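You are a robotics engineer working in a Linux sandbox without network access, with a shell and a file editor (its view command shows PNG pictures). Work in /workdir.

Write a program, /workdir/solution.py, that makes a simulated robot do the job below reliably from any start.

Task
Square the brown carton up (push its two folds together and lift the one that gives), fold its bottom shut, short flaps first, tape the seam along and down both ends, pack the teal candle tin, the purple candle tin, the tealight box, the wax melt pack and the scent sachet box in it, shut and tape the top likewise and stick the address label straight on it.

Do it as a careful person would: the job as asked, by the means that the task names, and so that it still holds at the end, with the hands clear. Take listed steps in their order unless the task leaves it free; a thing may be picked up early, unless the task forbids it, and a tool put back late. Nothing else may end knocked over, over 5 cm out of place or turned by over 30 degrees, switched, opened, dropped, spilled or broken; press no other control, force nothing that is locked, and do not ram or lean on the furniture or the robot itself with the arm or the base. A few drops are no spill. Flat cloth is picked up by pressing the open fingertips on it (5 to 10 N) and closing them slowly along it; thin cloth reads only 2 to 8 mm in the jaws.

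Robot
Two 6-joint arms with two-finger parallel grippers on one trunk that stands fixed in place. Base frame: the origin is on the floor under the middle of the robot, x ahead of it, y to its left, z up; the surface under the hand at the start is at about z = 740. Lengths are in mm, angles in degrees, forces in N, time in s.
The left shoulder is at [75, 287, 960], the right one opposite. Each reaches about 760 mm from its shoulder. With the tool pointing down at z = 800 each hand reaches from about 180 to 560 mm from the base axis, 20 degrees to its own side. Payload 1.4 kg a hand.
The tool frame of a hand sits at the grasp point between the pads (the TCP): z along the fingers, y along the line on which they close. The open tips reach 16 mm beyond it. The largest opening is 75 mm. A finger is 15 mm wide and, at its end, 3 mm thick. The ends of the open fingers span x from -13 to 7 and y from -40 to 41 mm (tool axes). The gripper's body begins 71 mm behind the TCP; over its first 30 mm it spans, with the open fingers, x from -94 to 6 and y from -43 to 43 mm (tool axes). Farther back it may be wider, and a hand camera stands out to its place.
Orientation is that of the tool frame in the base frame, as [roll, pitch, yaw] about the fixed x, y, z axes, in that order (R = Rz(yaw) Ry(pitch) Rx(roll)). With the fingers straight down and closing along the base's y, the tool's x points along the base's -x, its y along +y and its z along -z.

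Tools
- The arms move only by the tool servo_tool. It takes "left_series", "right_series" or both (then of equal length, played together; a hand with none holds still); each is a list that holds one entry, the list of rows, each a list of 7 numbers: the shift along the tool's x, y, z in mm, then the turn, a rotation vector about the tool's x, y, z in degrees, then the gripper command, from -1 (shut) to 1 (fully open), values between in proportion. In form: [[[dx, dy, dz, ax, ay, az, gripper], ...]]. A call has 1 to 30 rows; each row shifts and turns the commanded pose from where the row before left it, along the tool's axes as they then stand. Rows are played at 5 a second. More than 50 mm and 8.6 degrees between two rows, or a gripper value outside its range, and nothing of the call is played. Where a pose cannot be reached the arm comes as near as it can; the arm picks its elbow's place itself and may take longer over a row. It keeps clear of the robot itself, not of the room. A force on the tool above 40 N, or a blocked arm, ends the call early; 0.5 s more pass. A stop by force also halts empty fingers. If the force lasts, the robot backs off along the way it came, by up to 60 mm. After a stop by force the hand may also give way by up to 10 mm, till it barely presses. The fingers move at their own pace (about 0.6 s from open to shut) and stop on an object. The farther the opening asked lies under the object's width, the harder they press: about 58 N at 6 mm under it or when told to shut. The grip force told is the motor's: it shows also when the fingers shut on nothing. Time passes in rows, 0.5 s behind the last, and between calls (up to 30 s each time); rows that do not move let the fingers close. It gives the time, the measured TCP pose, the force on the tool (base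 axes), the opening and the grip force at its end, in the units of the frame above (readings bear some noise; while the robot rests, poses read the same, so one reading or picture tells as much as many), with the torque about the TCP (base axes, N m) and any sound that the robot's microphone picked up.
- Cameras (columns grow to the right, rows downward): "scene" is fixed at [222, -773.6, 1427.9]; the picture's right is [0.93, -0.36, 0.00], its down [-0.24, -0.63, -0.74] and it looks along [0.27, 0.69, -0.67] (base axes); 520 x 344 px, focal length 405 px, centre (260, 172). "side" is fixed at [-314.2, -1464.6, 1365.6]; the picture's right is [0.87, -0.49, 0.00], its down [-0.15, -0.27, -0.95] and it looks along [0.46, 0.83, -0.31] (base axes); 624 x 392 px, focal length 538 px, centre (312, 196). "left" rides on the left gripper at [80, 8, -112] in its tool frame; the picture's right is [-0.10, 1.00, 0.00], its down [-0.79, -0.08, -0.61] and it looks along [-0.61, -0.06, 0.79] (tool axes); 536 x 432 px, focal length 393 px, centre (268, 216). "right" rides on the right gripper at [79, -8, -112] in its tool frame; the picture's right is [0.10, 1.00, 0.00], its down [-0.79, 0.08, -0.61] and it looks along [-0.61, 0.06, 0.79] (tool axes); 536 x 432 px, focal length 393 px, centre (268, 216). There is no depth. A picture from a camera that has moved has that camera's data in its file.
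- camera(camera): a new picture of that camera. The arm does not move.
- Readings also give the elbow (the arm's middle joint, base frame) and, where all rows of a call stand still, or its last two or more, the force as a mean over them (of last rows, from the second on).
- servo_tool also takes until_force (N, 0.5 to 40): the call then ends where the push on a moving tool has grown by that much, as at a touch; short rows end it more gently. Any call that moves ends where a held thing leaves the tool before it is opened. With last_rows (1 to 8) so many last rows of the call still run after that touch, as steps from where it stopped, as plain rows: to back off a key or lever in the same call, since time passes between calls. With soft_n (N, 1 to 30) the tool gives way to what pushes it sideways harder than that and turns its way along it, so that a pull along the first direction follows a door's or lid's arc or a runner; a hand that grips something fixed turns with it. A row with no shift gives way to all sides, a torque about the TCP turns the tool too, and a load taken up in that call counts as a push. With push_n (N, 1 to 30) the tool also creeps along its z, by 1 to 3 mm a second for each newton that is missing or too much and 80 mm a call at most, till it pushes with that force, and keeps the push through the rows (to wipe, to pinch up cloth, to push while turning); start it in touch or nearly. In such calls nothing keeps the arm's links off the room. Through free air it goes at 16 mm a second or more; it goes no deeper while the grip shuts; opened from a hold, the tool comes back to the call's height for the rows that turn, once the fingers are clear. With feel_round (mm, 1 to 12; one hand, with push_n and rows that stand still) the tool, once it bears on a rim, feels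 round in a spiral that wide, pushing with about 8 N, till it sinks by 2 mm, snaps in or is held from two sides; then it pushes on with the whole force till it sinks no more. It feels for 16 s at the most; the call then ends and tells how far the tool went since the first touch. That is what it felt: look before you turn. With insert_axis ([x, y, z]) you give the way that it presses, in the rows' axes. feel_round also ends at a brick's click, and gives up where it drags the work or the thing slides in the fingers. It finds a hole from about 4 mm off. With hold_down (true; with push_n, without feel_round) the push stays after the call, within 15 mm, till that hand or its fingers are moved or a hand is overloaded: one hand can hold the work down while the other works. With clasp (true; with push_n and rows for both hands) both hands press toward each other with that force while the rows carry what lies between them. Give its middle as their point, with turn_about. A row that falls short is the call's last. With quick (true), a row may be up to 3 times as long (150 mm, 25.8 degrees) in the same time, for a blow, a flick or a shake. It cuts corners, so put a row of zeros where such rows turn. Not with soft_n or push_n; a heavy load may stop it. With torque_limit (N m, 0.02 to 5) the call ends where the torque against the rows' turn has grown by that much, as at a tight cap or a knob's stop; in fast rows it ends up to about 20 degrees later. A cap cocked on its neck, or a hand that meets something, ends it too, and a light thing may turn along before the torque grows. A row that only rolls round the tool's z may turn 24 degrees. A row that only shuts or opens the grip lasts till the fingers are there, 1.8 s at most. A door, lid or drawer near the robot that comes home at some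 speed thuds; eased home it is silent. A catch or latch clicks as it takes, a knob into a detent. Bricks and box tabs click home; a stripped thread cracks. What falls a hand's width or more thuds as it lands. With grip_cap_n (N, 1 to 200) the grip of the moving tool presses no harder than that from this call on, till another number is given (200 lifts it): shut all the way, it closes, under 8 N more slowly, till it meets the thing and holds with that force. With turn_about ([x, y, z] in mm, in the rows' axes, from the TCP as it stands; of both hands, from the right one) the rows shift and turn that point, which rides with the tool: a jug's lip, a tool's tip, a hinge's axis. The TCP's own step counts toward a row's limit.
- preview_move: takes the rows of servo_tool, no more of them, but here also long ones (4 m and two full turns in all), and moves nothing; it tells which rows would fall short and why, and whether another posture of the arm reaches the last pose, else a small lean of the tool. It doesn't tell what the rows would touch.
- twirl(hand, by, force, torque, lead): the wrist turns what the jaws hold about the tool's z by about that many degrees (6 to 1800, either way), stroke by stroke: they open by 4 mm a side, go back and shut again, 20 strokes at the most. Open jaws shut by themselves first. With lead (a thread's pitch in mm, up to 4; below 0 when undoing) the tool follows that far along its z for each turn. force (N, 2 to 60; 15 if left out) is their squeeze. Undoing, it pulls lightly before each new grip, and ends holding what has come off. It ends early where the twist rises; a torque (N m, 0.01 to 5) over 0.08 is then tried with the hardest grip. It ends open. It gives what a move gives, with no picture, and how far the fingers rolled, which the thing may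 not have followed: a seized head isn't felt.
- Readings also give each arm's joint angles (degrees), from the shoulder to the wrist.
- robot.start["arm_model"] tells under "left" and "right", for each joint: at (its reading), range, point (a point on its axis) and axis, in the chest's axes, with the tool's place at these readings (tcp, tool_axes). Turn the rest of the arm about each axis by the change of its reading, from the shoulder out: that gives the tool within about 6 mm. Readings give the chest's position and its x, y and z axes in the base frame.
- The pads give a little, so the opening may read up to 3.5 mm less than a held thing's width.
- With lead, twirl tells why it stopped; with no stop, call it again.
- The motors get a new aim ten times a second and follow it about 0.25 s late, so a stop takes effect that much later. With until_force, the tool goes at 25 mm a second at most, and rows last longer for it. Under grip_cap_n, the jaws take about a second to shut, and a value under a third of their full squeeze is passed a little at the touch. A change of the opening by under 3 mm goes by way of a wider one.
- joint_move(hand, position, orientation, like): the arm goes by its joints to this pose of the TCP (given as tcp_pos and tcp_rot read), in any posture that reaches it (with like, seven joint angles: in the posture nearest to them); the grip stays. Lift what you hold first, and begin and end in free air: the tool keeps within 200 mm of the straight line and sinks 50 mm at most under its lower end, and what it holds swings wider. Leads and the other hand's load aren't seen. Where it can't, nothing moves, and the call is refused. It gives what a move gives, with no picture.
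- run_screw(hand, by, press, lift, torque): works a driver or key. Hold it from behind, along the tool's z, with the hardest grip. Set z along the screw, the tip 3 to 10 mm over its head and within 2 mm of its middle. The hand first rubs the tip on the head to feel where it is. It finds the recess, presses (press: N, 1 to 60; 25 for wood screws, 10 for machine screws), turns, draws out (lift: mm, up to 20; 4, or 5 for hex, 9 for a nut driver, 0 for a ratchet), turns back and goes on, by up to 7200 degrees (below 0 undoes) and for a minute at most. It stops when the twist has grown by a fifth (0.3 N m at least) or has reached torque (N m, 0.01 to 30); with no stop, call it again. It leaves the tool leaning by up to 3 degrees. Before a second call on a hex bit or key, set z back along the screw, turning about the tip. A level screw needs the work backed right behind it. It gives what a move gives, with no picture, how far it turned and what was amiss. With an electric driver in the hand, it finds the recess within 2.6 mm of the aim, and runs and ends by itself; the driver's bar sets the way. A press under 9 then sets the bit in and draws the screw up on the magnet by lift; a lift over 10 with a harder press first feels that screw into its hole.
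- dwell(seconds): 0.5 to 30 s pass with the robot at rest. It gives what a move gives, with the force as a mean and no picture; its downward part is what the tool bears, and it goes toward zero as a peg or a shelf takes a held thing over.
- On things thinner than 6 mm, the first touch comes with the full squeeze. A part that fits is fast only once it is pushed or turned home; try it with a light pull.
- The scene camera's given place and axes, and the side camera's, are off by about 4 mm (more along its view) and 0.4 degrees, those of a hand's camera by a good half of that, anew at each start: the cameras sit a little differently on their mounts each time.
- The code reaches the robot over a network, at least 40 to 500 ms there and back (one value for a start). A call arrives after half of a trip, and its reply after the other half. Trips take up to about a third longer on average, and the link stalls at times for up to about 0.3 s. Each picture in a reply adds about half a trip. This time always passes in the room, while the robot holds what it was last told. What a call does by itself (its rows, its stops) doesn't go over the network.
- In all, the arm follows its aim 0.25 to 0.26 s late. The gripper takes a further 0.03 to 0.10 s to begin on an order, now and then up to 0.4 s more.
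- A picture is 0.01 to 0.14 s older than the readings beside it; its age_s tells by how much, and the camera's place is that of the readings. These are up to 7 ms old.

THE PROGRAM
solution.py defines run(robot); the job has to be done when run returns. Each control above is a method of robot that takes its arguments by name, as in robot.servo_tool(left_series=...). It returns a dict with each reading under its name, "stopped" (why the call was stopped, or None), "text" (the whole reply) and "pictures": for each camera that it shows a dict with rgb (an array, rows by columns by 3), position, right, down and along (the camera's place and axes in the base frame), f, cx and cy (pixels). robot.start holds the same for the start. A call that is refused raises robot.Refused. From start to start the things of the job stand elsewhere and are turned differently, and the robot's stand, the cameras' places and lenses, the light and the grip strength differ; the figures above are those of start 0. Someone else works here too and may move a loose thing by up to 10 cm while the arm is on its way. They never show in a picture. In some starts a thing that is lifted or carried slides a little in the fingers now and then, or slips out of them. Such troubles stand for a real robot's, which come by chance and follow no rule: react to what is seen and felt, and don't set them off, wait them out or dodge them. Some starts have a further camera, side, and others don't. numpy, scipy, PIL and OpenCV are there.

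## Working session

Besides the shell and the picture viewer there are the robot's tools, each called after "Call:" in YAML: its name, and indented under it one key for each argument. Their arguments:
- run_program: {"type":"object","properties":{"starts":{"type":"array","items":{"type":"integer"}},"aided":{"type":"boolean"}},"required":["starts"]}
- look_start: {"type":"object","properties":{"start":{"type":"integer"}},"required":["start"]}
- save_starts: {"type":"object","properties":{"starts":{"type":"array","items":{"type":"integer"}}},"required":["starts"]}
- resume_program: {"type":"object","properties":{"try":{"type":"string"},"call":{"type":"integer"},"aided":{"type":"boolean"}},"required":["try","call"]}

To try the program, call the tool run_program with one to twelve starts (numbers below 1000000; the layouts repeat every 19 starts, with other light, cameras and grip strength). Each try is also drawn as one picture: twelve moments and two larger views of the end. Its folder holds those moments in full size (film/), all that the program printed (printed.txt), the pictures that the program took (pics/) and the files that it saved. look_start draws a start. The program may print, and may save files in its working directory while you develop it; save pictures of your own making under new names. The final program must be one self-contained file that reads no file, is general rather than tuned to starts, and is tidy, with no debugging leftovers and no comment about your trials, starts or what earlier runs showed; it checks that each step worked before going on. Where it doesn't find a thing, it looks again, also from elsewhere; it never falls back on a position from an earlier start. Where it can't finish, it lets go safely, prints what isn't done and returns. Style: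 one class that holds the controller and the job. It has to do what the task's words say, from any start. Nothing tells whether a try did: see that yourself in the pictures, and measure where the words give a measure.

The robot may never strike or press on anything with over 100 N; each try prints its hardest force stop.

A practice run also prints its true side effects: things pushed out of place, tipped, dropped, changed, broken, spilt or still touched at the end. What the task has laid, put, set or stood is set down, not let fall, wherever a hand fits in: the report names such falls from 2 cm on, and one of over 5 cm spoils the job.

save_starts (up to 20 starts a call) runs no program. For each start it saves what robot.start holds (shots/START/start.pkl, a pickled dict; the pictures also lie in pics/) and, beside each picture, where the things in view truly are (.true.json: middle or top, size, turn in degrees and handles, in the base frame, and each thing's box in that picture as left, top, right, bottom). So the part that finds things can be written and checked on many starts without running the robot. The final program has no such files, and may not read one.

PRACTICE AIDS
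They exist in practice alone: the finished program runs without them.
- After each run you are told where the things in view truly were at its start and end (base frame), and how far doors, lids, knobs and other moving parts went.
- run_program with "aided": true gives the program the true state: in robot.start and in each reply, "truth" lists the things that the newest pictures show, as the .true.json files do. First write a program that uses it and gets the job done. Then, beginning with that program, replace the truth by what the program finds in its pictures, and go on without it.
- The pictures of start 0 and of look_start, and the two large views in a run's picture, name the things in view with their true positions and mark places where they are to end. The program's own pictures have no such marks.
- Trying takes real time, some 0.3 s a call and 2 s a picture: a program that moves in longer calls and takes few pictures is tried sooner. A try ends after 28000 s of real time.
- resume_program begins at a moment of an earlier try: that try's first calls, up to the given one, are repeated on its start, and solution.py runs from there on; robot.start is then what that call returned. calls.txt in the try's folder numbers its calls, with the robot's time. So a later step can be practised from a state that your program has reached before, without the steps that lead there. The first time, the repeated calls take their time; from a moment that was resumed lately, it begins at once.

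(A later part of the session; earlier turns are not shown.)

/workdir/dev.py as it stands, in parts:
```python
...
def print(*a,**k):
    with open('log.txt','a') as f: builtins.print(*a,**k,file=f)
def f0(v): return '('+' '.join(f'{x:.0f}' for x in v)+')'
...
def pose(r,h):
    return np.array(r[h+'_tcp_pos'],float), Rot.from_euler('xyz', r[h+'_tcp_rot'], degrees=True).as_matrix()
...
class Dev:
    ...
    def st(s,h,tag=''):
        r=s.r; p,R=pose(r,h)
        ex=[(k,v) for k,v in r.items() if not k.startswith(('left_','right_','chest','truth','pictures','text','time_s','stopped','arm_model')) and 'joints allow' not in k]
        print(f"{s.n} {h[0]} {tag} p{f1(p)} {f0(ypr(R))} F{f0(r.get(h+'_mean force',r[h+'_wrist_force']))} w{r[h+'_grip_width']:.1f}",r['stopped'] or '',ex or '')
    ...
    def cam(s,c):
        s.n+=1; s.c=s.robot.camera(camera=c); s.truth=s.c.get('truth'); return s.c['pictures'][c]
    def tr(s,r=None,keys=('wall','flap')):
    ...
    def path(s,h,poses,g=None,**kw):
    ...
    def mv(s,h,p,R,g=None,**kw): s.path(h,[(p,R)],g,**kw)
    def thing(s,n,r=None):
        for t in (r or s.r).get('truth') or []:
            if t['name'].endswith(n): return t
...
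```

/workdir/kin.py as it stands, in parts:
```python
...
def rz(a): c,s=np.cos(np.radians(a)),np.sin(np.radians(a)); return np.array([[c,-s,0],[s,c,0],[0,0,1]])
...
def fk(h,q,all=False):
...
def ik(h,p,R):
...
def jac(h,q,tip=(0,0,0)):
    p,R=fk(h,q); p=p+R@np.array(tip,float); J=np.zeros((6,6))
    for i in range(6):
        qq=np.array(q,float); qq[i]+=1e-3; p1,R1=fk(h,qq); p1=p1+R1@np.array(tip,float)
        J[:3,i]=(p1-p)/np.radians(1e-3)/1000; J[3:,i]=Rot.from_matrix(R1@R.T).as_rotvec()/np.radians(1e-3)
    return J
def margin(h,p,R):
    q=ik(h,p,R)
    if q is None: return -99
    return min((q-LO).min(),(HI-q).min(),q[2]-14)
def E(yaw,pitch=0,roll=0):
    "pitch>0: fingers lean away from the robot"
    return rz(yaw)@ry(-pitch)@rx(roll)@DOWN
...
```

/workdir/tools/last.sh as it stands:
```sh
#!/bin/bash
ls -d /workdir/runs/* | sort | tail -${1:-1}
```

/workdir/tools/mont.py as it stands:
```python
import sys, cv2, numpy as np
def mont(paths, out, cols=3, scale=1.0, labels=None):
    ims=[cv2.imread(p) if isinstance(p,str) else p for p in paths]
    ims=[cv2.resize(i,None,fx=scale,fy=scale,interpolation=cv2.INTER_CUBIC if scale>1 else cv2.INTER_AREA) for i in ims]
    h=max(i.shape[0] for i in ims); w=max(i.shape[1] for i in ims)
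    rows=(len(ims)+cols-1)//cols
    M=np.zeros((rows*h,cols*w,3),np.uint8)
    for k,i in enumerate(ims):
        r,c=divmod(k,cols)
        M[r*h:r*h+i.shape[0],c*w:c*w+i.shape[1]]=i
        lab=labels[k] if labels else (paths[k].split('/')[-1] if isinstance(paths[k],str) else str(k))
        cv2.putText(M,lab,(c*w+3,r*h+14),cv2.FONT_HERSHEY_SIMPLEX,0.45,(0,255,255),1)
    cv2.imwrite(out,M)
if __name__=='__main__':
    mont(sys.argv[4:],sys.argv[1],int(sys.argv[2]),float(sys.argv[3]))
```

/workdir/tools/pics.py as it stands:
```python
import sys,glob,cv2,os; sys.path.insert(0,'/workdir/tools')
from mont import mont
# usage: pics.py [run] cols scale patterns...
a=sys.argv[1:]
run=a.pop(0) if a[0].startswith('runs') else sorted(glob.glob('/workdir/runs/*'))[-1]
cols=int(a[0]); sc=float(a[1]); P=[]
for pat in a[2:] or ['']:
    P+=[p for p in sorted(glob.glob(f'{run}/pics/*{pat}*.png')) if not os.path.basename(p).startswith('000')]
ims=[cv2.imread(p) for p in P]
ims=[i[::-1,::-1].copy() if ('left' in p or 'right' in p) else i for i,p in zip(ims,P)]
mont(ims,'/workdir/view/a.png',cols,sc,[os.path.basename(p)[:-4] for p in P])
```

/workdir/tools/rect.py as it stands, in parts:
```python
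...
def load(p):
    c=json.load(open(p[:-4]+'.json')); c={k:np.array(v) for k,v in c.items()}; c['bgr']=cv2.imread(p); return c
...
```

View /workdir/view/a.png

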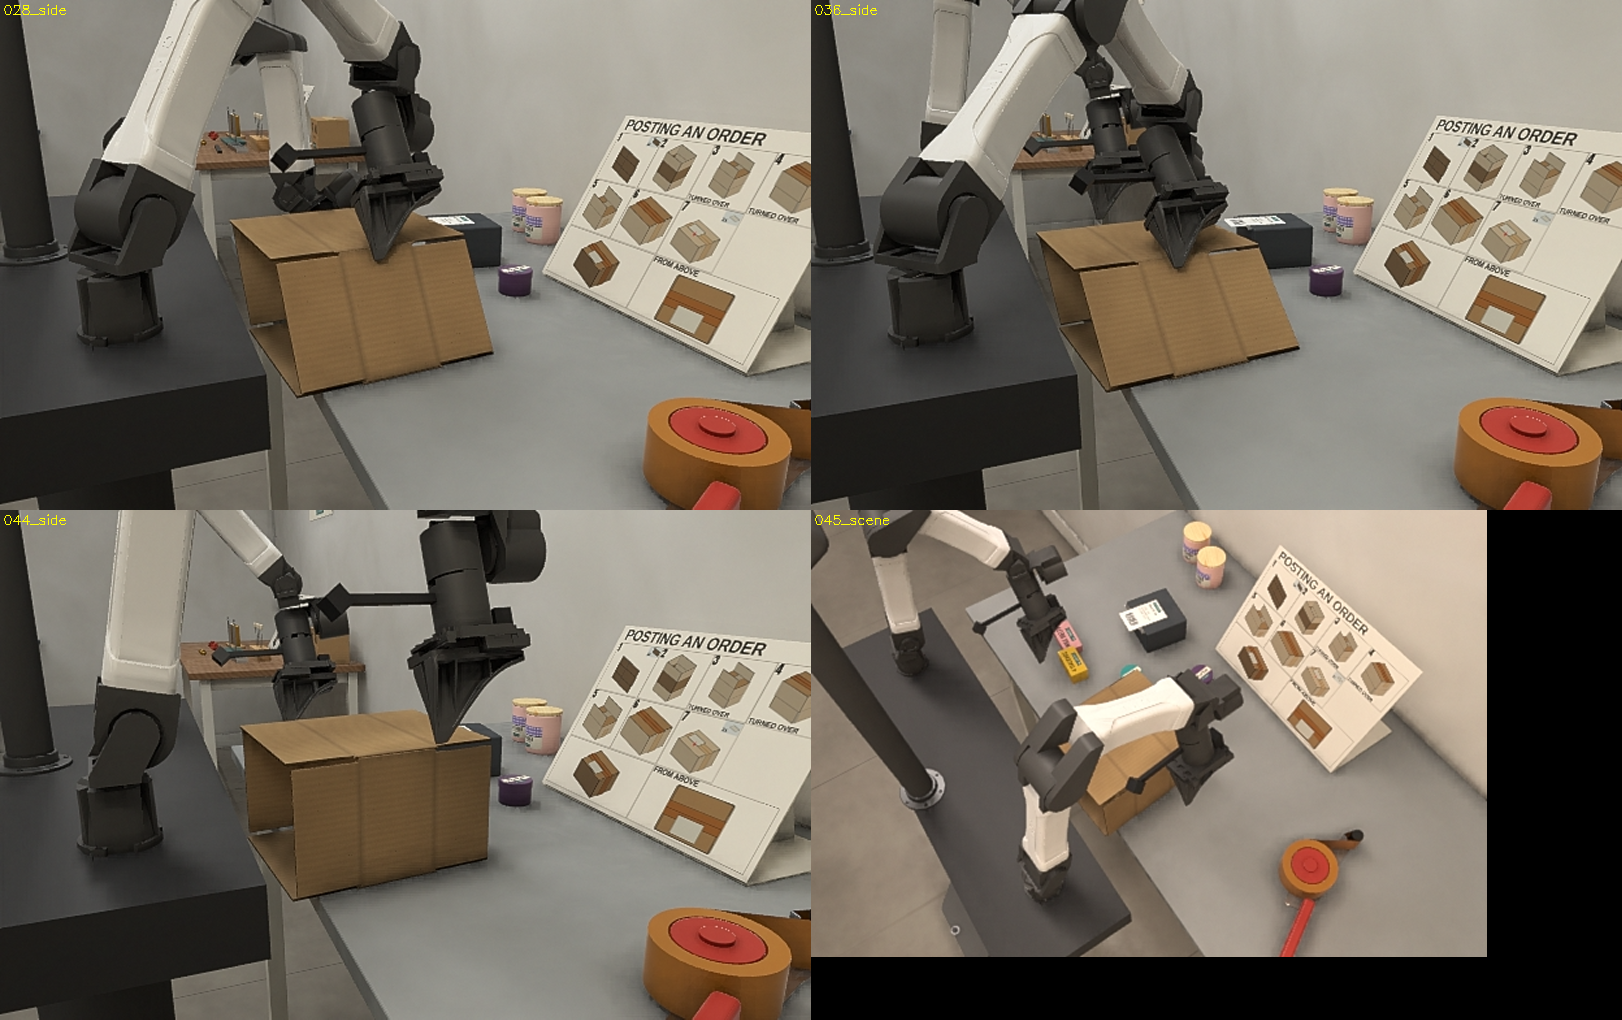

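```bash
cd /workdir; cat > tools/gunik.py <<'E'
import sys; sys.path.insert(0,'/workdir')
from kin import *
ROLLER=np.array([141.5,-50.5,0])
def gunR(a,lam):
    s,c=np.sin(np.radians(lam)),np.cos(np.radians(lam))
    return rz(a)@np.array([[s,c,0],[0,0,-1],[-c,s,0]])
def tool(pr,a,lam,beta,gx):
    G=gunR(a,lam); return np.array(pr,float)+G@(np.array([gx,-17,0])-ROLLER), G@E(0,beta)
def seq(c,a,top):
    u=rz(a)[:,0]; P=lambda s,z:np.array([c[0],c[1],top+z])+u*s
    return [(P(117,-55),-5),(P(117,5),0),(P(100,12),20),(P(0,12),30),(P(-105,12),40),(P(-117,0),55),(P(-117,-55),55),(P(-117,-55),15)]
if __name__=='__main__':
  for beta in (0,15,30,45,60):
    for a in (-20,0,20,40):
        print('beta',beta,'a',a)
        for y in (-50,-150,-250):
            print('   y',y,[int(min(margin('right',*tool(p,a,l,beta,-50)) for top in (847,921) for p,l in seq((x,y),a,top))) for x in (300,350,400,450,500,550)])
E
python tools/gunik.py
```

```text
beta 0 a -20
   y -50 [-62, -62, -62, -62, -62, -62]
   y -150 [-142, -144, -101, -63, -62, -62]
   y -250 [-59, -68, -99, -74, -62, -99]
beta 0 a 0
   y -50 [-156, -95, -62, -62, -99, -99]
   y -150 [-64, -80, -99, -99, -99, -99]
   y -250 [-68, -99, -99, -99, -99, -99]
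beta 0 a 20
   y -50 [-99, -99, -99, -99, -99, -99]
   y -150 [-80, -99, -99, -99, -99, -99]
   y -250 [-80, -99, -99, -99, -99, -99]
beta 0 a 40
   y -50 [-99, -99, -99, -99, -99, -99]
   y -150 [-99, -99, -99, -99, -99, -99]
   y -250 [-99, -99, -99, -99, -99, -99]
beta 15 a -20
   y -50 [-46, -42, -39, -37, -35, -99]
   y -150 [-99, -104, -125, -61, -24, -99]
   y -250 [-52, -44, -9, -99, -99, -99]
beta 15 a 0
   y -50 [-112, -123, -64, -99, -99, -99]
   y -150 [-43, -33, -99, -99, -99, -99]
   y -250 [-42, -99, -99, -99, -99, -99]
beta 15 a 20
   y -50 [-14, -99, -99, -99, -99, -99]
   y -150 [-99, -99, -99, -99, -99, -99]
   y -250 [-99, -99, -99, -99, -99, -99]
beta 15 a 40
   y -50 [-99, -99, -99, -99, -99, -99]
   y -150 [-99, -99, -99, -99, -99, -99]
   y -250 [-99, -99, -99, -99, -99, -99]
beta 30 a -20
   y -50 [-50, -42, -36, -31, -99, -99]
   y -150 [-57, -39, -19, -15, -99, -99]
   y -250 [-54, -42, -25, -99, -99, -99]
beta 30 a 0
   y -50 [-26, -15, -99, -99, -99, -99]
   y -150 [-53, -50, -99, -99, -99, -99]
   y -250 [-43, -99, -99, -99, -99, -99]
beta 30 a 20
   y -50 [-99, -99, -99, -99, -99, -99]
   y -150 [-99, -99, -99, -99, -99, -99]
   y -250 [-99, -99, -99, -99, -99, -99]
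beta 30 a 40
   y -50 [-99, -99, -99, -99, -99, -99]
   y -150 [-99, -99, -99, -99, -99, -99]
   y -250 [-99, -99, -99, -99, -99, -99]
beta 45 a -20
   y -50 [-58, -56, -37, -99, -99, -99]
   y -150 [-42, -49, -42, -99, -99, -99]
   y -250 [-49, -61, -99, -99, -99, -99]
beta 45 a 0
   y -50 [-60, -99, -99, -99, -99, -99]
   y -150 [-45, -99, -99, -99, -99, -99]
   y -250 [-45, -99, -99, -99, -99, -99]
beta 45 a 20
   y -50 [-99, -99, -99, -99, -99, -99]
   y -150 [-99, -99, -99, -99, -99, -99]
   y -250 [-99, -99, -99, -99, -99, -99]
beta 45 a 40
   y -50 [-99, -99, -99, -99, -99, -99]
   y -150 [-99, -99, -99, -99, -99, -99]
   y -250 [-99, -99, -99, -99, -99, -99]
beta 60 a -20
   y -50 [-61, -57, -99, -99, -99, -99]
   y -150 [-50, -53, -99, -99, -99, -99]
   y -250 [-41, -99, -99, -99, -99, -99]
beta 60 a 0
   y -50 [-99, -99, -99, -99, -99, -99]
   y -150 [-30, -99, -99, -99, -99, -99]
   y -250 [-99, -99, -99, -99, -99, -99]
beta 60 a 20
   y -50 [-99, -99, -99, -99, -99, -99]
   y -150 [-99, -99, -99, -99, -99, -99]
   y -250 [-99, -99, -99, -99, -99, -99]
beta 60 a 40
   y -50 [-99, -99, -99, -99, -99, -99]
   y -150 [-99, -99, -99, -99, -99, -99]
   y -250 [-99, -99, -99, -99, -99, -99]
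```

```bash
cd /workdir; cat > tools/gunik2.py <<'E'
import sys; sys.path.insert(0,'/workdir'); sys.path.insert(0,'/workdir/tools')
from kin import *
from gunik import *
def tool(pr,a,lam,gy,beta,gx):
    G=gunR(a,lam); return np.array(pr,float)+G@(np.array([gx,-17,0])-ROLLER), G@E(gy,beta)
def seq(c,a,top):
    u=rz(a)[:,0]; P=lambda s,z:np.array([c[0],c[1],top+z])+u*s
    return [(P(117,-55),0),(P(117,5),10),(P(100,12),30),(P(0,12),40),(P(-105,12),50),(P(-117,0),55),(P(-117,-55),55),(P(-117,-55),20)]
for h in ('right',):
 for gy in (0,180):
  for beta in (-30,-15,0,15,30,45):
    res=[]
    for a in range(-180,180,15):
        for y in (50,-50,-150,-250,-350):
            for x in (300,350,400,450,500,550):
                m=min(margin(h,*tool(p,a,l,gy,beta,-50)) for top in (847,921) for p,l in seq((x,y),a,top))
                if m>0: res.append((int(m),a,x,y))
    res.sort(reverse=True); print(h,gy,beta,len(res),res[:12])
E
python tools/gunik2.py
```

```text
right 0 -30 0 []
right 0 -15 0 []
right 0 0 0 []
right 0 15 0 []
right 0 30 0 []
right 0 45 0 []
right 180 -30 98 [(40, -60, 550, -250), (38, -30, 450, -50), (38, -45, 500, -150), (37, -75, 550, -350), (36, -15, 350, 50), (35, -45, 500, -50), (34, -30, 450, 50), (34, -60, 500, -250), (33, -60, 550, -150), (32, -30, 400, 50), (32, -45, 500, 50), (32, -75, 500, -350)]
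right 180 -15 133 [(44, -45, 550, 50), (43, -45, 500, 50), (40, -75, 550, -250), (39, -60, 550, -50), (38, -60, 550, -150), (37, -45, 450, 50), (37, -60, 500, -150), (37, -90, 550, -350), (36, -30, 350, 50), (36, -45, 550, -50), (36, -45, 450, -50), (35, -30, 400, 50)]
right 180 0 97 [(37, -60, 550, 50), (31, -60, 500, 50), (29, -75, 550, -50), (28, -45, 550, 50), (27, -60, 550, -50), (27, -60, 450, 50), (27, -75, 550, -150), (26, -45, 500, 50), (26, -90, 550, -250), (26, -105, 550, -350), (25, -75, 500, -50), (25, -90, 550, -150)]
right 180 15 7 [(10, -60, 550, 50), (9, -45, 550, 50), (5, -45, 500, 50), (5, -60, 550, -50), (3, -60, 500, 50), (1, -45, 450, 50), (0, -75, 550, -50)]
right 180 30 0 []
right 180 45 0 []
```

```bash
cd /workdir; python - <<'E'
import json,glob
for s in range(19):
    o=[]
    for p in glob.glob(f'shots/{s}/pics/*.true.json'):
        for t in json.load(open(p))['things']:
            if 'gun' in t['name']: o.append((t['centre'],t['yaw'],t.get('handles')))
    print(s,o[:1])
E
cat > solution.py <<'E'
import sys; sys.path.insert(0,'/workdir')
from dev import *
def run(robot):
    d=Dev(robot); d.showgun=True
    d.mv('right',[330,-560,980],E(-35,10)); d.cam('right'); d.tr(d.c); g=d.thing('gun',d.c); print(g)
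    G=rz(g['yaw']); P=lambda *p:np.array(g['centre'])+G@np.array(p,float)
    R=G@E(0,0)
    d.mv('right',P(-50,-17,80),R,g=0.4); d.cam('right')
    d.mv('right',P(-50,-17,0),R,step=20); d.cam('right'); d.cam('side')
    d.mv('right',P(-50,-17,0),R,g=-1); d.tr()
    d.mv('right',P(-50,-17,60),R,step=15); d.r=robot.dwell(seconds=1); d.st('right'); d.cam('side'); d.tr(d.c); d.cam('scene'); d.tr(d.c); print(d.thing('gun',d.c))
    d.r=robot.dwell(seconds=10); d.st('right'); d.cam('scene'); d.tr(d.c)
E
```

```text
0 []
1 []
2 []
3 []
4 []
5 []
6 []
7 []
8 []
9 []
10 []
11 []
12 []
13 []
14 []
15 []
16 []
17 []
18 []
```

Call:
run_program:
  starts: [9]
  aided: true

```text
start 9: the program ran to its end; ended at 23 s after 14 calls; force stops 0; side effects: pk gun is still touched; picture: runs/013_start9/film.png
truly, at the start (base frame, mm): brown carton middle [330.0, -148.0, 742.0], turned -85.0 degrees; candle tin middle [482.0, 55.0, 759.0], turned 5.0 degrees; brown carton inside top [286.0, -152.0, 818.0], turned -85.0 degrees; candle tin middle [619.0, -39.0, 759.0], turned 9.0 degrees; tealight box middle [387.0, 107.0, 758.0], turned 85.0 degrees; wax melt pack middle [412.0, 224.0, 752.0], turned 83.0 degrees; scent sachet box middle [397.0, 337.0, 751.0], turned -169.0 degrees; address label middle [586.0, 162.0, 815.0], turned -98.0 degrees; brown carton left bottom flap middle [243.0, -126.0, 748.0], turned to 0.0 degrees (shut 90.0, open 0.0); brown carton left wall middle [327.0, -118.0, 748.0], turned to 2.0 degrees (shut 90.0, open 0.0); brown carton front bottom flap middle [242.0, -156.0, 742.0], turned to 0.0 degrees (shut 90.0, open 0.0); brown carton left top flap middle [412.0, -110.0, 748.0], turned to 0.0 degrees (shut 90.0,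 open 0.0); brown carton front top flap middle [419.0, -139.0, 742.0], turned to 0.0 degrees (shut 90.0, open 0.0); label feeder middle [619.0, 157.0, 777.0], turned -98.0 degrees; brown carton back bottom flap middle [256.0, -306.0, 751.0], turned to 0.0 degrees (shut 90.0, open 0.0); brown carton back wall middle [344.0, -297.0, 751.0], turned to 178.0 degrees (shut 90.0, open 0.0)
truly, at the end (base frame, mm): brown carton middle [330.0, -148.0, 742.0], turned -85.0 degrees; candle tin middle [482.0, 55.0, 759.0], turned 5.0 degrees; brown carton inside top [286.0, -152.0, 818.0], turned -85.0 degrees; candle tin middle [619.0, -39.0, 759.0], turned 9.0 degrees; tealight box middle [387.0, 107.0, 758.0], turned 85.0 degrees; wax melt pack middle [412.0, 224.0, 752.0], turned 83.0 degrees; scent sachet box middle [397.0, 337.0, 751.0], turned -169.0 degrees; address label middle [586.0, 162.0, 815.0], turned -98.0 degrees; red tape gun middle [488.0, -562.0, 817.0], turned 25.0 degrees; brown carton right top flap middle [432.0, -319.0, 744.0], turned to -0.0 degrees (shut 90.0, open 0.0); brown carton right wall middle [347.0, -327.0, 744.0], turned to 2.0 degrees (shut 90.0, open 0.0); label feeder middle [619.0, 157.0, 777.0], turned -98.0 degrees; brown carton back top flap middle [433.0, -289.0, 751.0], turned to 0.0 degrees (shut 90.0, open 0.0); brown carton back wall middle [344.0, -297.0, 751.0], turned to 178.0 degrees (shut 90.0, open 0.0); brown carton right bottom flap middle [263.0, -335.0, 744.0], turned to -0.0 degrees (shut 90.0, open 0.0); brown carton left top flap middle [412.0, -110.0, 748.0], turned to 0.0 degrees (shut 90.0, open 0.0)
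truly, parts that move: brown carton left bottom flap turns from 90 (shut) to 0 (open) degrees: 0 at the start, 0 to 0 on the way, 0 at the end; brown carton left wall turns from 90 (shut) to 0 (open) degrees: 2 at the start, 2 to 2 on the way, 2 at the end; brown carton front bottom flap turns from 90 (shut) to 0 (open) degrees: 0 at the start, 0 to 0 on the way, 0 at the end; brown carton left top flap turns from 90 (shut) to 0 (open) degrees: 0 at the start, 0 to 0 on the way, 0 at the end; brown carton front top flap turns from 90 (shut) to 0 (open) degrees: 0 at the start, 0 to 0 on the way, 0 at the end; brown carton back bottom flap turns from 90 (shut) to 0 (open) degrees: 0 at the start, 0 to 0 on the way, 0 at the end; brown carton back wall turns from 90 (shut) to 0 (open) degrees: 178 at the start, 178 to 178 on the way, 178 at the end; brown carton right wall turns from 90 (shut) to 0 (open) degrees: 2 at the start, 2 to 2 on the way, 2 at the end
```

```bash
cd /workdir; cat $(tools/last.sh)/log.txt; python tools/pics.py 3 1
```

```text
1 r (330 -560 980) p(329.5 -560.9 979.8) (-35 10 -0) F(-2 2 -1) w75.2  
      C(330 -148 742)y-85t0 G(484 -563 769)y27t0h(408 -621 769) bw=178 kbf=0 ltf=0 rbf=-0 rtf=-0 rw=2
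{'name': 'red tape gun', 'centre': [484.0, -563.0, 769.0], 'size': [307.0, 125.0, 58.0], 'yaw': 27.0, 'tilt': 0, 'foot_top_z': [740.0, 798.0], 'handles': [[408.0, -621.0, 769.0]]}
3 r (447 -601 849) p(447.0 -601.7 849.7) (27 0 -0) F(-5 3 -1) w52.7  
5 r (447 -601 769) p(442.8 -601.2 775.8) (27 -0 0) F(-1 -0 6) w52.7  
8 r (447 -601 769) p(442.3 -600.4 773.2) (27 -1 1) F(-5 3 4) w21.4  
      C(330 -148 742)y-85t0 G(485 -560 769)y25t0h(408 -615 769) bw=178 kbf=0 ktf=0 rbf=-0 rtf=-0 rw=2
9 r (447 -601 829) p(444.6 -601.9 822.8) (27 -1 0) F(1 -0 -5) w21.4  
9 r  p(444.7 -602.0 823.1) (27 -1 0) F(0 -1 -5) w21.4  
      C(330 -148 742)y-85t0 G(488 -562 816)y25t0h(410 -617 816) bw=178 ktf=0 ltf=0 rbf=-0 rtf=-0 rw=2
      C(330 -148 742)y-85t0 G(488 -562 816)y25t0h(410 -617 816) bw=178 ktf=0 ltf=0 rbf=-0 rtf=-0 rw=2
{'name': 'red tape gun', 'centre': [488.0, -562.0, 816.0], 'size': [307.0, 125.0, 58.0], 'yaw': 25.0, 'tilt': 0, 'foot_top_z': [786.0, 845.0], 'handles': [[410.0, -617.0, 816.0]]}
11 r  p(445.0 -602.4 823.9) (27 -1 0) F(1 -1 -5) w21.4  
      C(330 -148 742)y-85t0 G(488 -562 817)y25t0h(411 -617 817) bw=178 ktf=0 ltf=0 rbf=-0 rtf=-0 rw=2
```

View /workdir/view/a.png

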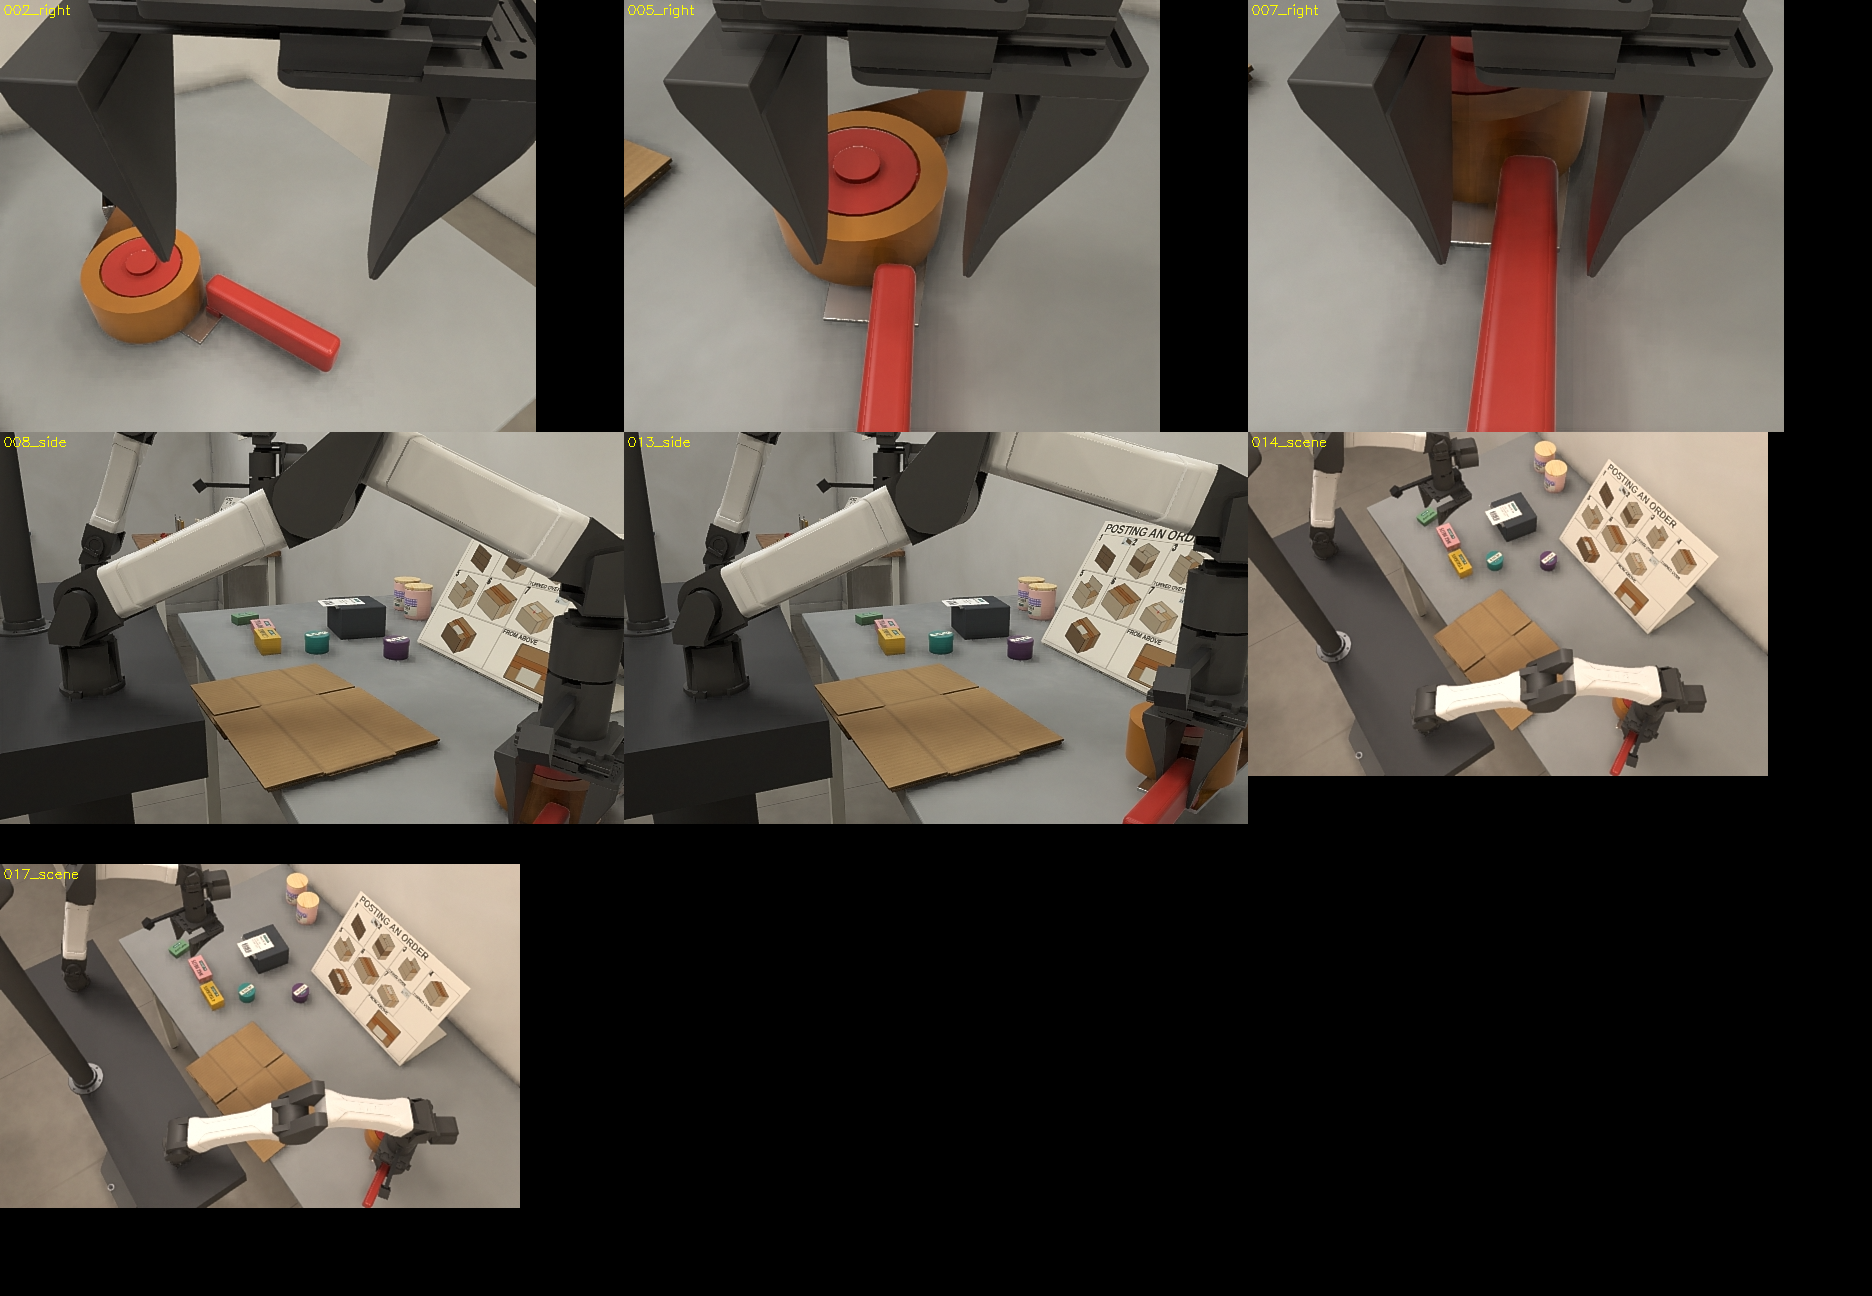

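```bash
cd /workdir; cat >> dev.py <<'E'
ROLLER=np.array([141.5,-50.5,0])
def gunR(a,lam):
    s,c=np.sin(np.radians(lam)),np.cos(np.radians(lam))
    return rz(a)@np.array([[s,c,0],[0,0,-1],[-c,s,0]])
def guntool(pr,a,lam,beta,gx):
    G=gunR(a,lam); return np.array(pr,float)+G@(np.array([gx,-17,0])-ROLLER), G@E(180,beta)
def lookat(h,eye,at):
    "tool pose whose camera stands at eye and looks at a point"
    s=1 if h=='left' else -1
    d=np.array(at,float)-eye; d/=np.linalg.norm(d)
    R=E(np.degrees(np.arctan2(d[1],d[0])),np.degrees(np.arccos(-d[2]))-25)
    return np.array(eye,float)-R@[80,8*s,-112],R
E
cat > solution.py <<'E'
import sys; sys.path.insert(0,'/workdir')
from dev import *
def run(robot):
    d=Dev(robot); d.showgun=True
    d.mv('right',[330,-560,980],E(-35,10)); d.cam('right'); g=d.thing('gun',d.c)
    G=rz(g['yaw']); P=lambda *p:np.array(g['centre'])+G@np.array(p,float)
    beta,gx=-10,-42
    R=G@E(180,beta)
    d.path('right',[(P(gx,-17,110),E(-90,0)),(P(gx,-17,80),R)],g=0.4)
    d.mv('right',P(gx,-17,0),R,step=20)
    d.mv('right',P(gx,-17,0),R,g=-1)
    d.mv('right',P(gx,-17,100),R,step=15); d.cam('scene'); print(d.thing('gun',d.c))
    T=lambda y,z,lam:guntool([540,y,z],-90,lam,beta,gx)
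    p,R1=T(-350,830,30); print([margin('right',*T(y,752,l)) for y in(-350,-200) for l in (-40,0,30,60)])
    q0=ik('right',*d.cmd['right']); q1=ik('right',p,R1); print(q0,q1)
    d.path('right',[fk('right',q0+(q1-q0)*t) for t in np.linspace(0,1,12)[1:]])
    d.mv('left',*lookat('left',np.array([330,-30,930.]),[540,-280,760]))
    def show(cam=True):
        if cam: d.cam('side'); d.cam('left')
        print(d.thing('gun'),[t for t in d.r['truth'] if 'tape' in t['name'] and 'gun' not in t['name']])
    show()
    d.mv('right',*T(-350,760,30),step=15); show(0)
    d.mv('right',*T(-350,738,30),step=10); show()
    d.mv('right',*T(-300,738,30),step=10); show(0)
    d.mv('right',*T(-230,738,30),step=10); show()
    d.mv('right',*T(-200,800,30),step=10); show()
    d.mv('right',*T(-200,850,0),step=10); show()
    d.mv('right',*T(-200,850,-25),step=10); show()
    d.mv('right',*T(-180,880,-25),step=10); show()
E
```

```text
(no output)
```

Call:
run_program:
  starts: [9]
  aided: true

```text
start 9: the program ran to its end; ended at 36 s after 32 calls; force stops 0; side effects: pk gun is still touched; picture: runs/014_start9/film.png
truly, at the start (base frame, mm): brown carton middle [330.0, -148.0, 742.0], turned -85.0 degrees; candle tin middle [482.0, 55.0, 759.0], turned 5.0 degrees; brown carton inside top [286.0, -152.0, 818.0], turned -85.0 degrees; candle tin middle [619.0, -39.0, 759.0], turned 9.0 degrees; tealight box middle [387.0, 107.0, 758.0], turned 85.0 degrees; wax melt pack middle [412.0, 224.0, 752.0], turned 83.0 degrees; scent sachet box middle [397.0, 337.0, 751.0], turned -169.0 degrees; address label middle [586.0, 162.0, 815.0], turned -98.0 degrees; brown carton left bottom flap middle [243.0, -126.0, 748.0], turned to 0.0 degrees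 (shut 90.0, open 0.0); brown carton left wall middle [327.0, -118.0, 748.0], turned to 2.0 degrees (shut 90.0, open 0.0); brown carton front bottom flap middle [242.0, -156.0, 742.0], turned to 0.0 degrees (shut 90.0, open 0.0); brown carton left top flap middle [412.0, -110.0, 748.0], turned to 0.0 degrees (shut 90.0, open 0.0); brown carton front top flap middle [419.0, -139.0, 742.0], turned to 0.0 degrees (shut 90.0, open 0.0); label feeder middle [619.0, 157.0, 777.0], turned -98.0 degrees; brown carton back bottom flap middle [256.0, -306.0, 751.0], turned to 0.0 degrees (shut 90.0, open 0.0); brown carton back wall middle [344.0, -297.0, 751.0], turned to 178.0 degrees (shut 90.0, open 0.0)
truly, at the end (base frame, mm): candle tin middle [482.0, 55.0, 759.0], turned 5.0 degrees; brown carton inside top [286.0, -152.0, 818.0], turned -85.0 degrees; candle tin middle [619.0, -39.0, 759.0], turned 9.0 degrees; tealight box middle [387.0, 107.0, 758.0], turned 85.0 degrees; wax melt pack middle [412.0, 224.0, 752.0], turned 83.0 degrees; scent sachet box middle [397.0, 337.0, 751.0], turned -169.0 degrees; address label middle [586.0, 162.0, 815.0], turned -98.0 degrees; red tape gun middle [524.0, -288.0, 961.0], turned 102.0 degrees; brown carton left top flap middle [412.0, -110.0, 748.0], turned to 0.0 degrees (shut 90.0, open 0.0); brown carton front top flap middle [419.0, -139.0, 742.0], turned to 0.0 degrees (shut 90.0, open 0.0); brown carton left wall middle [327.0, -118.0, 748.0], turned to 2.0 degrees (shut 90.0, open 0.0); brown carton back top flap middle [433.0, -289.0, 751.0], turned to 0.0 degrees (shut 90.0, open 0.0); brown carton left bottom flap middle [243.0, -126.0, 748.0], turned to 0.0 degrees (shut 90.0, open 0.0); brown carton front bottom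 flap middle [242.0, -156.0, 742.0], turned to 0.0 degrees (shut 90.0, open 0.0); brown carton back wall middle [344.0, -297.0, 751.0], turned to 178.0 degrees (shut 90.0, open 0.0); brown carton right top flap middle [432.0, -319.0, 744.0], turned to -0.0 degrees (shut 90.0, open 0.0)
truly, parts that move: brown carton left bottom flap turns from 90 (shut) to 0 (open) degrees: 0 at the start, 0 to 0 on the way, 0 at the end; brown carton left wall turns from 90 (shut) to 0 (open) degrees: 2 at the start, 2 to 2 on the way, 2 at the end; brown carton front bottom flap turns from 90 (shut) to 0 (open) degrees: 0 at the start, 0 to 0 on the way, 0 at the end; brown carton left top flap turns from 90 (shut) to 0 (open) degrees: 0 at the start, 0 to 0 on the way, 0 at the end; brown carton front top flap turns from 90 (shut) to 0 (open) degrees: 0 at the start, 0 to 0 on the way, 0 at the end; brown carton back bottom flap turns from 90 (shut) to 0 (open) degrees: 0 at the start, 0 to 0 on the way, 0 at the end; brown carton back wall turns from 90 (shut) to 0 (open) degrees: 178 at the start, 178 to 178 on the way, 178 at the end; brown carton right wall turns from 90 (shut) to 0 (open) degrees: 2 at the start, 2 to 2 on the way, 2 at the end
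```

```bash
cd /workdir; cat $(tools/last.sh)/log.txt; python tools/pics.py 4 0.75 side left
```

```text
1 r (330 -560 980) p(329.5 -560.9 979.8) (-35 10 -0) F(-2 2 -1) w75.2  
  !! margin -99
3 r (454 -597 849) p(437.4 -593.5 891.8) (-83 2 1) F(-0 -0 0) w52.7  [('right hand out of reach, approached as far as the arm can', 'row 8 (row 8: joint 4 at its end (1 is at the shoulder); short by 21.0 mm and 7.0 degrees)')]
4 r (454 -597 769) p(452.8 -595.0 766.1) (-153 -9 -0) F(2 -4 -1) w52.7  
5 r (454 -597 769) p(454.5 -596.0 768.1) (-153 -10 -0) F(-1 0 -0) w21.9  
6 r (454 -597 869) p(449.3 -596.7 860.9) (-153 -8 -1) F(-1 2 -5) w21.9  
{'name': 'red tape gun', 'centre': [478.0, -563.0, 859.0], 'size': [307.0, 125.0, 58.0], 'yaw': 26.0, 'tilt': 2, 'foot_top_z': [825.0, 894.0], 'handles': [[401.0, -620.0, 863.0]]}
[np.float64(26.193208419496955), np.float64(35.18952265791316), np.float64(28.13102814825507), np.float64(10.190214102042404), np.float64(12.799911256400492), np.float64(34.7351292336393), np.float64(35.997225244881065), np.float64(27.51851064172149)]
[-45.   47.2  65.8  63.9  80.5 108.3] [  8.6   5.8 132.5 -39.4 103.5 -28.3]
9 r (540 -287 1006) p(536.3 -283.7 986.3) (63 58 -64) F(4 1 -5) w21.9  
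10 l (409 -136 890) p(408.2 -134.6 889.4) (-50 37 0) F(2 -3 -0) w75.0  
{'name': 'red tape gun', 'centre': [526.0, -317.0, 957.0], 'size': [307.0, 125.0, 58.0], 'yaw': -100.0, 'tilt': 85, 'foot_top_z': [790.0, 1124.0], 'handles': [[533.0, -259.0, 1032.0]]} []
13 r (540 -287 936) p(538.6 -285.2 927.4) (67 59 -69) F(-0 0 0) w21.9  
{'name': 'red tape gun', 'centre': [531.0, -318.0, 901.0], 'size': [307.0, 125.0, 58.0], 'yaw': -95.0, 'tilt': 87, 'foot_top_z': [735.0, 1067.0], 'handles': [[534.0, -258.0, 975.0]]} []
14 r (540 -287 914) p(544.4 -285.4 924.5) (74 59 -77) F(1 -0 5) w21.9  
{'name': 'red tape gun', 'centre': [539.0, -320.0, 900.0], 'size': [307.0, 125.0, 58.0], 'yaw': -87.0, 'tilt': 92, 'foot_top_z': [735.0, 1065.0], 'handles': [[537.0, -259.0, 973.0]]} []
17 r (540 -237 914) p(543.3 -275.8 924.1) (74 58 -77) F(-1 -2 1) w21.9  [('right hand out of reach, approached as far as the arm can', 'row 2 (row 2: the arm would meet the other arm; short by 7.0 mm and 0.0 degrees)')]
{'name': 'red tape gun', 'centre': [537.0, -312.0, 900.0], 'size': [307.0, 125.0, 58.0], 'yaw': -88.0, 'tilt': 92, 'foot_top_z': [735.0, 1065.0], 'handles': [[536.0, -250.0, 972.0]]} []
18 r (540 -167 914) p(543.3 -275.7 924.0) (74 58 -77) F(0 -1 2) w21.9  [('right hand out of reach, approached as far as the arm can', 'row 1 (row 1: the arm would meet the other arm; short by 10.0 mm and 0.0 degrees)')]
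{'name': 'red tape gun', 'centre': [537.0, -312.0, 900.0], 'size': [307.0, 125.0, 58.0], 'yaw': -88.0, 'tilt': 92, 'foot_top_z': [735.0, 1065.0], 'handles': [[536.0, -250.0, 972.0]]} []
21 r (540 -137 976) p(543.4 -275.7 924.0) (74 58 -77) F(-0 -1 3) w21.9  [('right hand out of reach, approached as far as the arm can', 'row 1 (row 1: the arm would meet the other arm; short by 10.0 mm and 0.0 degrees)')]
{'name': 'red tape gun', 'centre': [537.0, -312.0, 900.0], 'size': [307.0, 125.0, 58.0], 'yaw': -88.0, 'tilt': 92, 'foot_top_z': [735.0, 1065.0], 'handles': [[536.0, -250.0, 972.0]]} []
24 r (540 -234 1034) p(543.5 -274.5 924.6) (73 58 -77) F(-1 -1 1) w21.9  [('right hand out of reach, approached as far as the arm can', 'row 1 (row 1: the arm would meet the other arm; short by 7.0 mm and 2.0 degrees)')]
{'name': 'red tape gun', 'centre': [537.0, -311.0, 900.0], 'size': [307.0, 125.0, 58.0], 'yaw': -89.0, 'tilt': 91, 'foot_top_z': [735.0, 1065.0], 'handles': [[536.0, -249.0, 972.0]]} []
27 r (540 -308 1002) p(534.6 -309.2 973.8) (-59 60 60) F(-1 0 -7) w21.9  
{'name': 'red tape gun', 'centre': [524.0, -306.0, 930.0], 'size': [307.0, 125.0, 58.0], 'yaw': 101.0, 'tilt': 84, 'foot_top_z': [763.0, 1097.0], 'handles': [[533.0, -333.0, 1021.0]]} []
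30 r (540 -288 1032) p(535.2 -290.1 1004.1) (-59 60 60) F(-0 0 -7) w21.9  
{'name': 'red tape gun', 'centre': [524.0, -288.0, 961.0], 'size': [307.0, 125.0, 58.0], 'yaw': 102.0, 'tilt': 84, 'foot_top_z': [793.0, 1128.0], 'handles': [[534.0, -315.0, 1051.0]]} []
```

View /workdir/view/a.png

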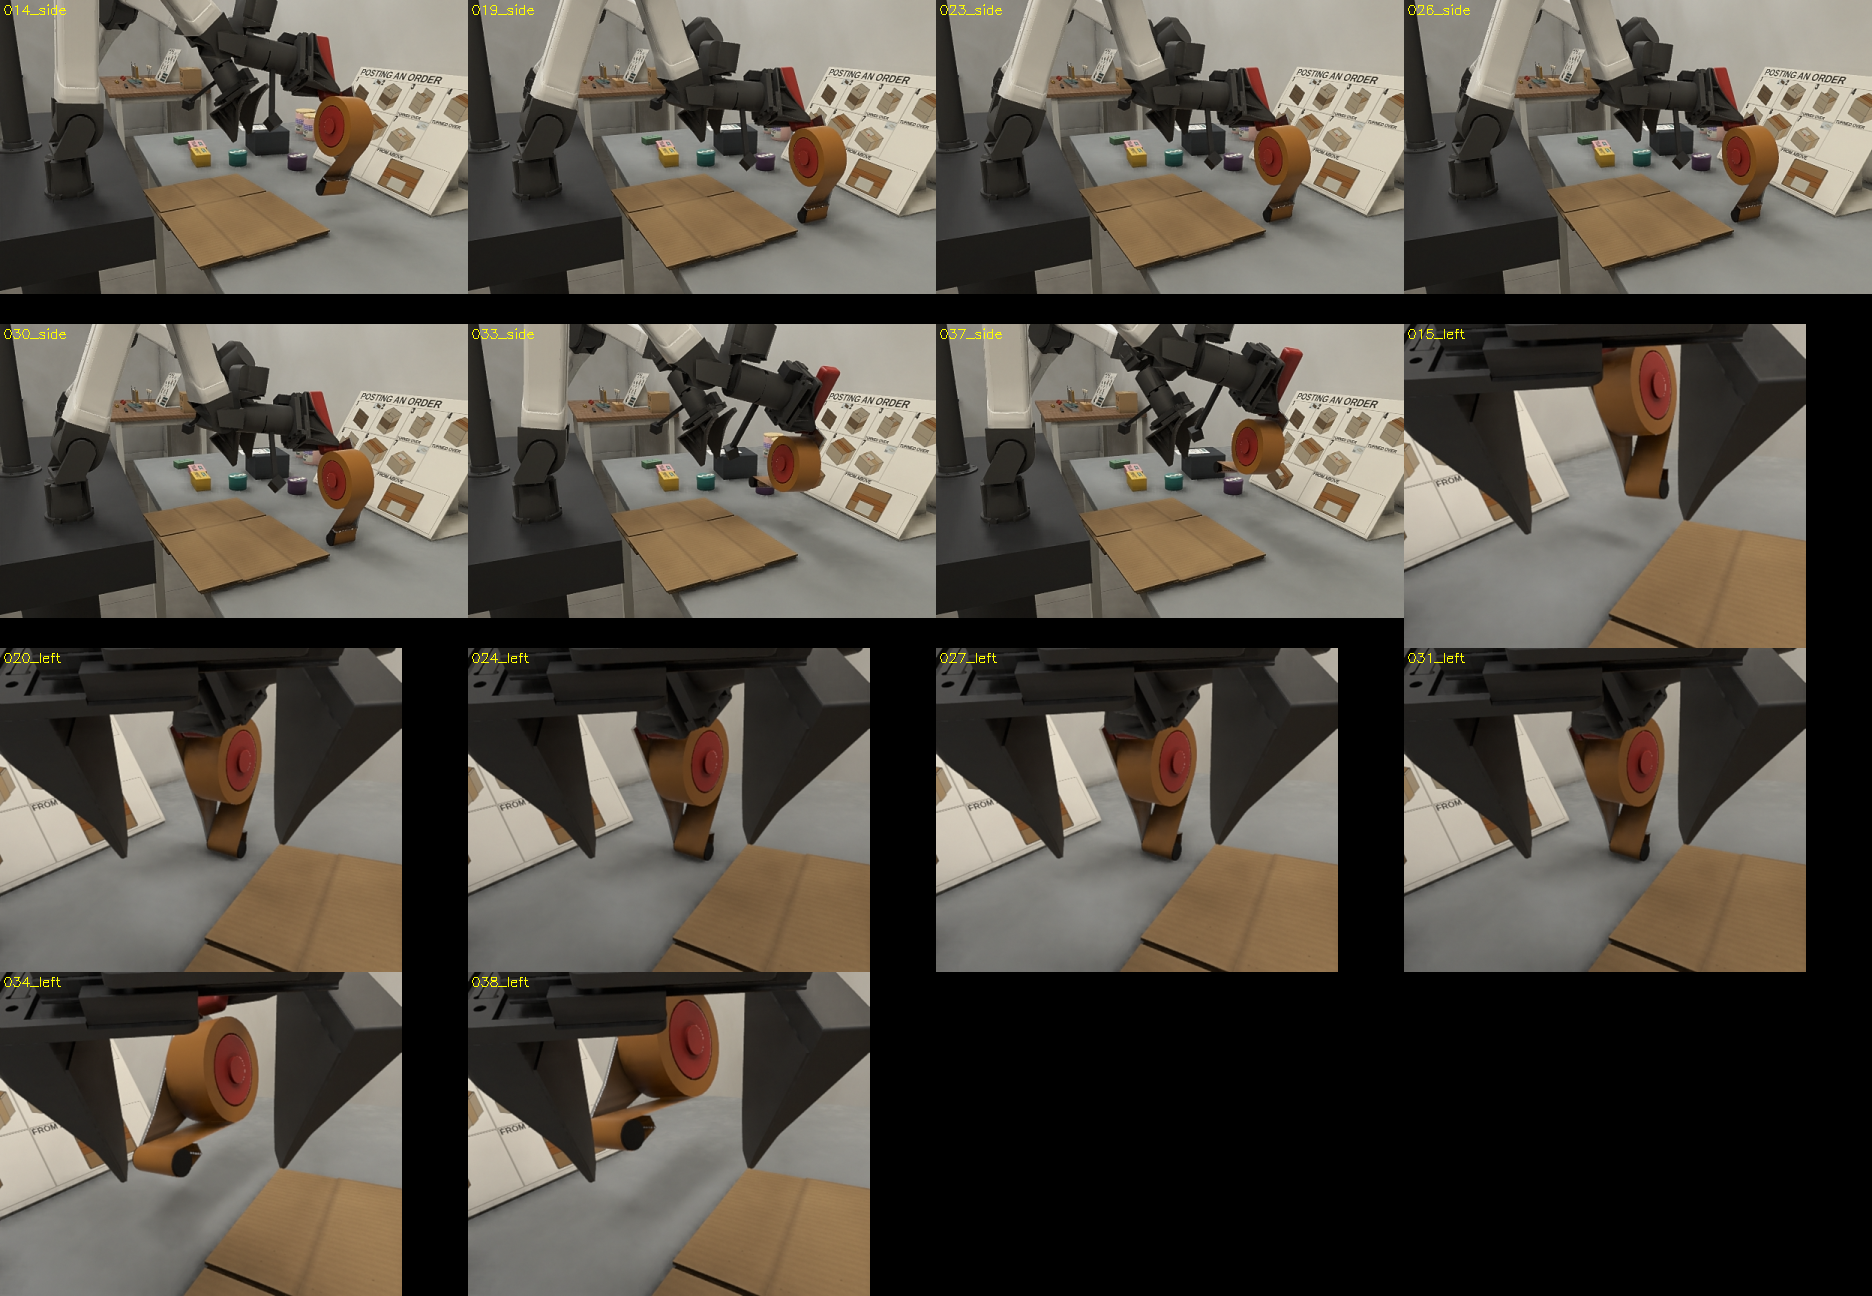

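```bash
cd /workdir; cat >> dev.py <<'E'
def wrench(h,p,R,loads):
    "pose to command so that the tool rests at (p,R) while it exerts the forces [(point,force)] (base frame)"
    q=ik(h,p,R); t=np.zeros(6)
    for at,F in loads: t+=jac(h,q,R.T@(np.array(at,float)-p))[:3].T@np.array(F,float)
    return fk(h,q+np.degrees(t/K))
def gunpose(pr,a,lam,beta,gx,F=(0,0,0),w=4.6):
    p,R=guntool(pr,a,lam,beta,gx); G=gunR(a,lam)
    return wrench('right',p,R,[(np.array(pr,float)+G@(np.array([15,-5,0])-ROLLER),(0,0,w)),(pr,F)])
def truegun(g,Rguess):
    "roller centre and frame from centre, handle and the guessed frame"
    c=np.array(g['centre']); h=np.array(g['handles'][0]); v=(h-c)/np.linalg.norm(h-c)
    u=Rguess@np.array([-94,-17,0.]); u/=np.linalg.norm(u); ax=np.cross(u,v)
    G=Rot.from_rotvec(ax/max(np.linalg.norm(ax),1e-9)*np.arcsin(np.linalg.norm(ax))).as_matrix()@Rguess
    return c+G@ROLLER,G
E
cat > solution.py <<'E'
import sys; sys.path.insert(0,'/workdir')
from dev import *
def run(robot):
    d=Dev(robot); d.showgun=True; d.g['right']=-1
    beta,gx=-10,-42
    T=lambda y,z,lam,F=(0,0,0):gunpose([432,y,z],-85,lam,beta,gx,F)
    print([margin('right',*guntool([432,y,765],-85,l,beta,gx)) for y in(-350,-150) for l in (-40,0,30,60)])
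    d.mv('left',[300,350,950],E(0,0))
    d.mv('right',*T(-350,830,10))
    def show(cam=True):
        if cam: d.cam('side')
        g=d.thing('gun'); R=pose(d.r,'right')[1]
        if g: print('    roller',f0(truegun(g,R@E(180,beta).T)[0]),[t['name'] for t in d.r['truth'] if 'tape' in t['name'] and 'gun' not in t['name']])
    show(0)
    d.mv('right',*T(-350,765,10),step=15); show(0)
    d.mv('right',*T(-350,762,10,(0,0,-6)),step=10); show()
    d.mv('right',*T(-300,762,10,(0,0,-6)),step=10); show()
    d.mv('right',*T(-230,762,10,(0,0,-6)),step=10); show()
    d.mv('right',*T(-200,790,10),step=10); show()
    d.mv('right',*T(-170,820,0),step=10); show()
    d.mv('right',*T(-170,850,-25),step=10); show()
    d.mv('right',*T(-150,880,-25),step=10); show()
    d.cam('scene')
E
```

```text
(no output)
```

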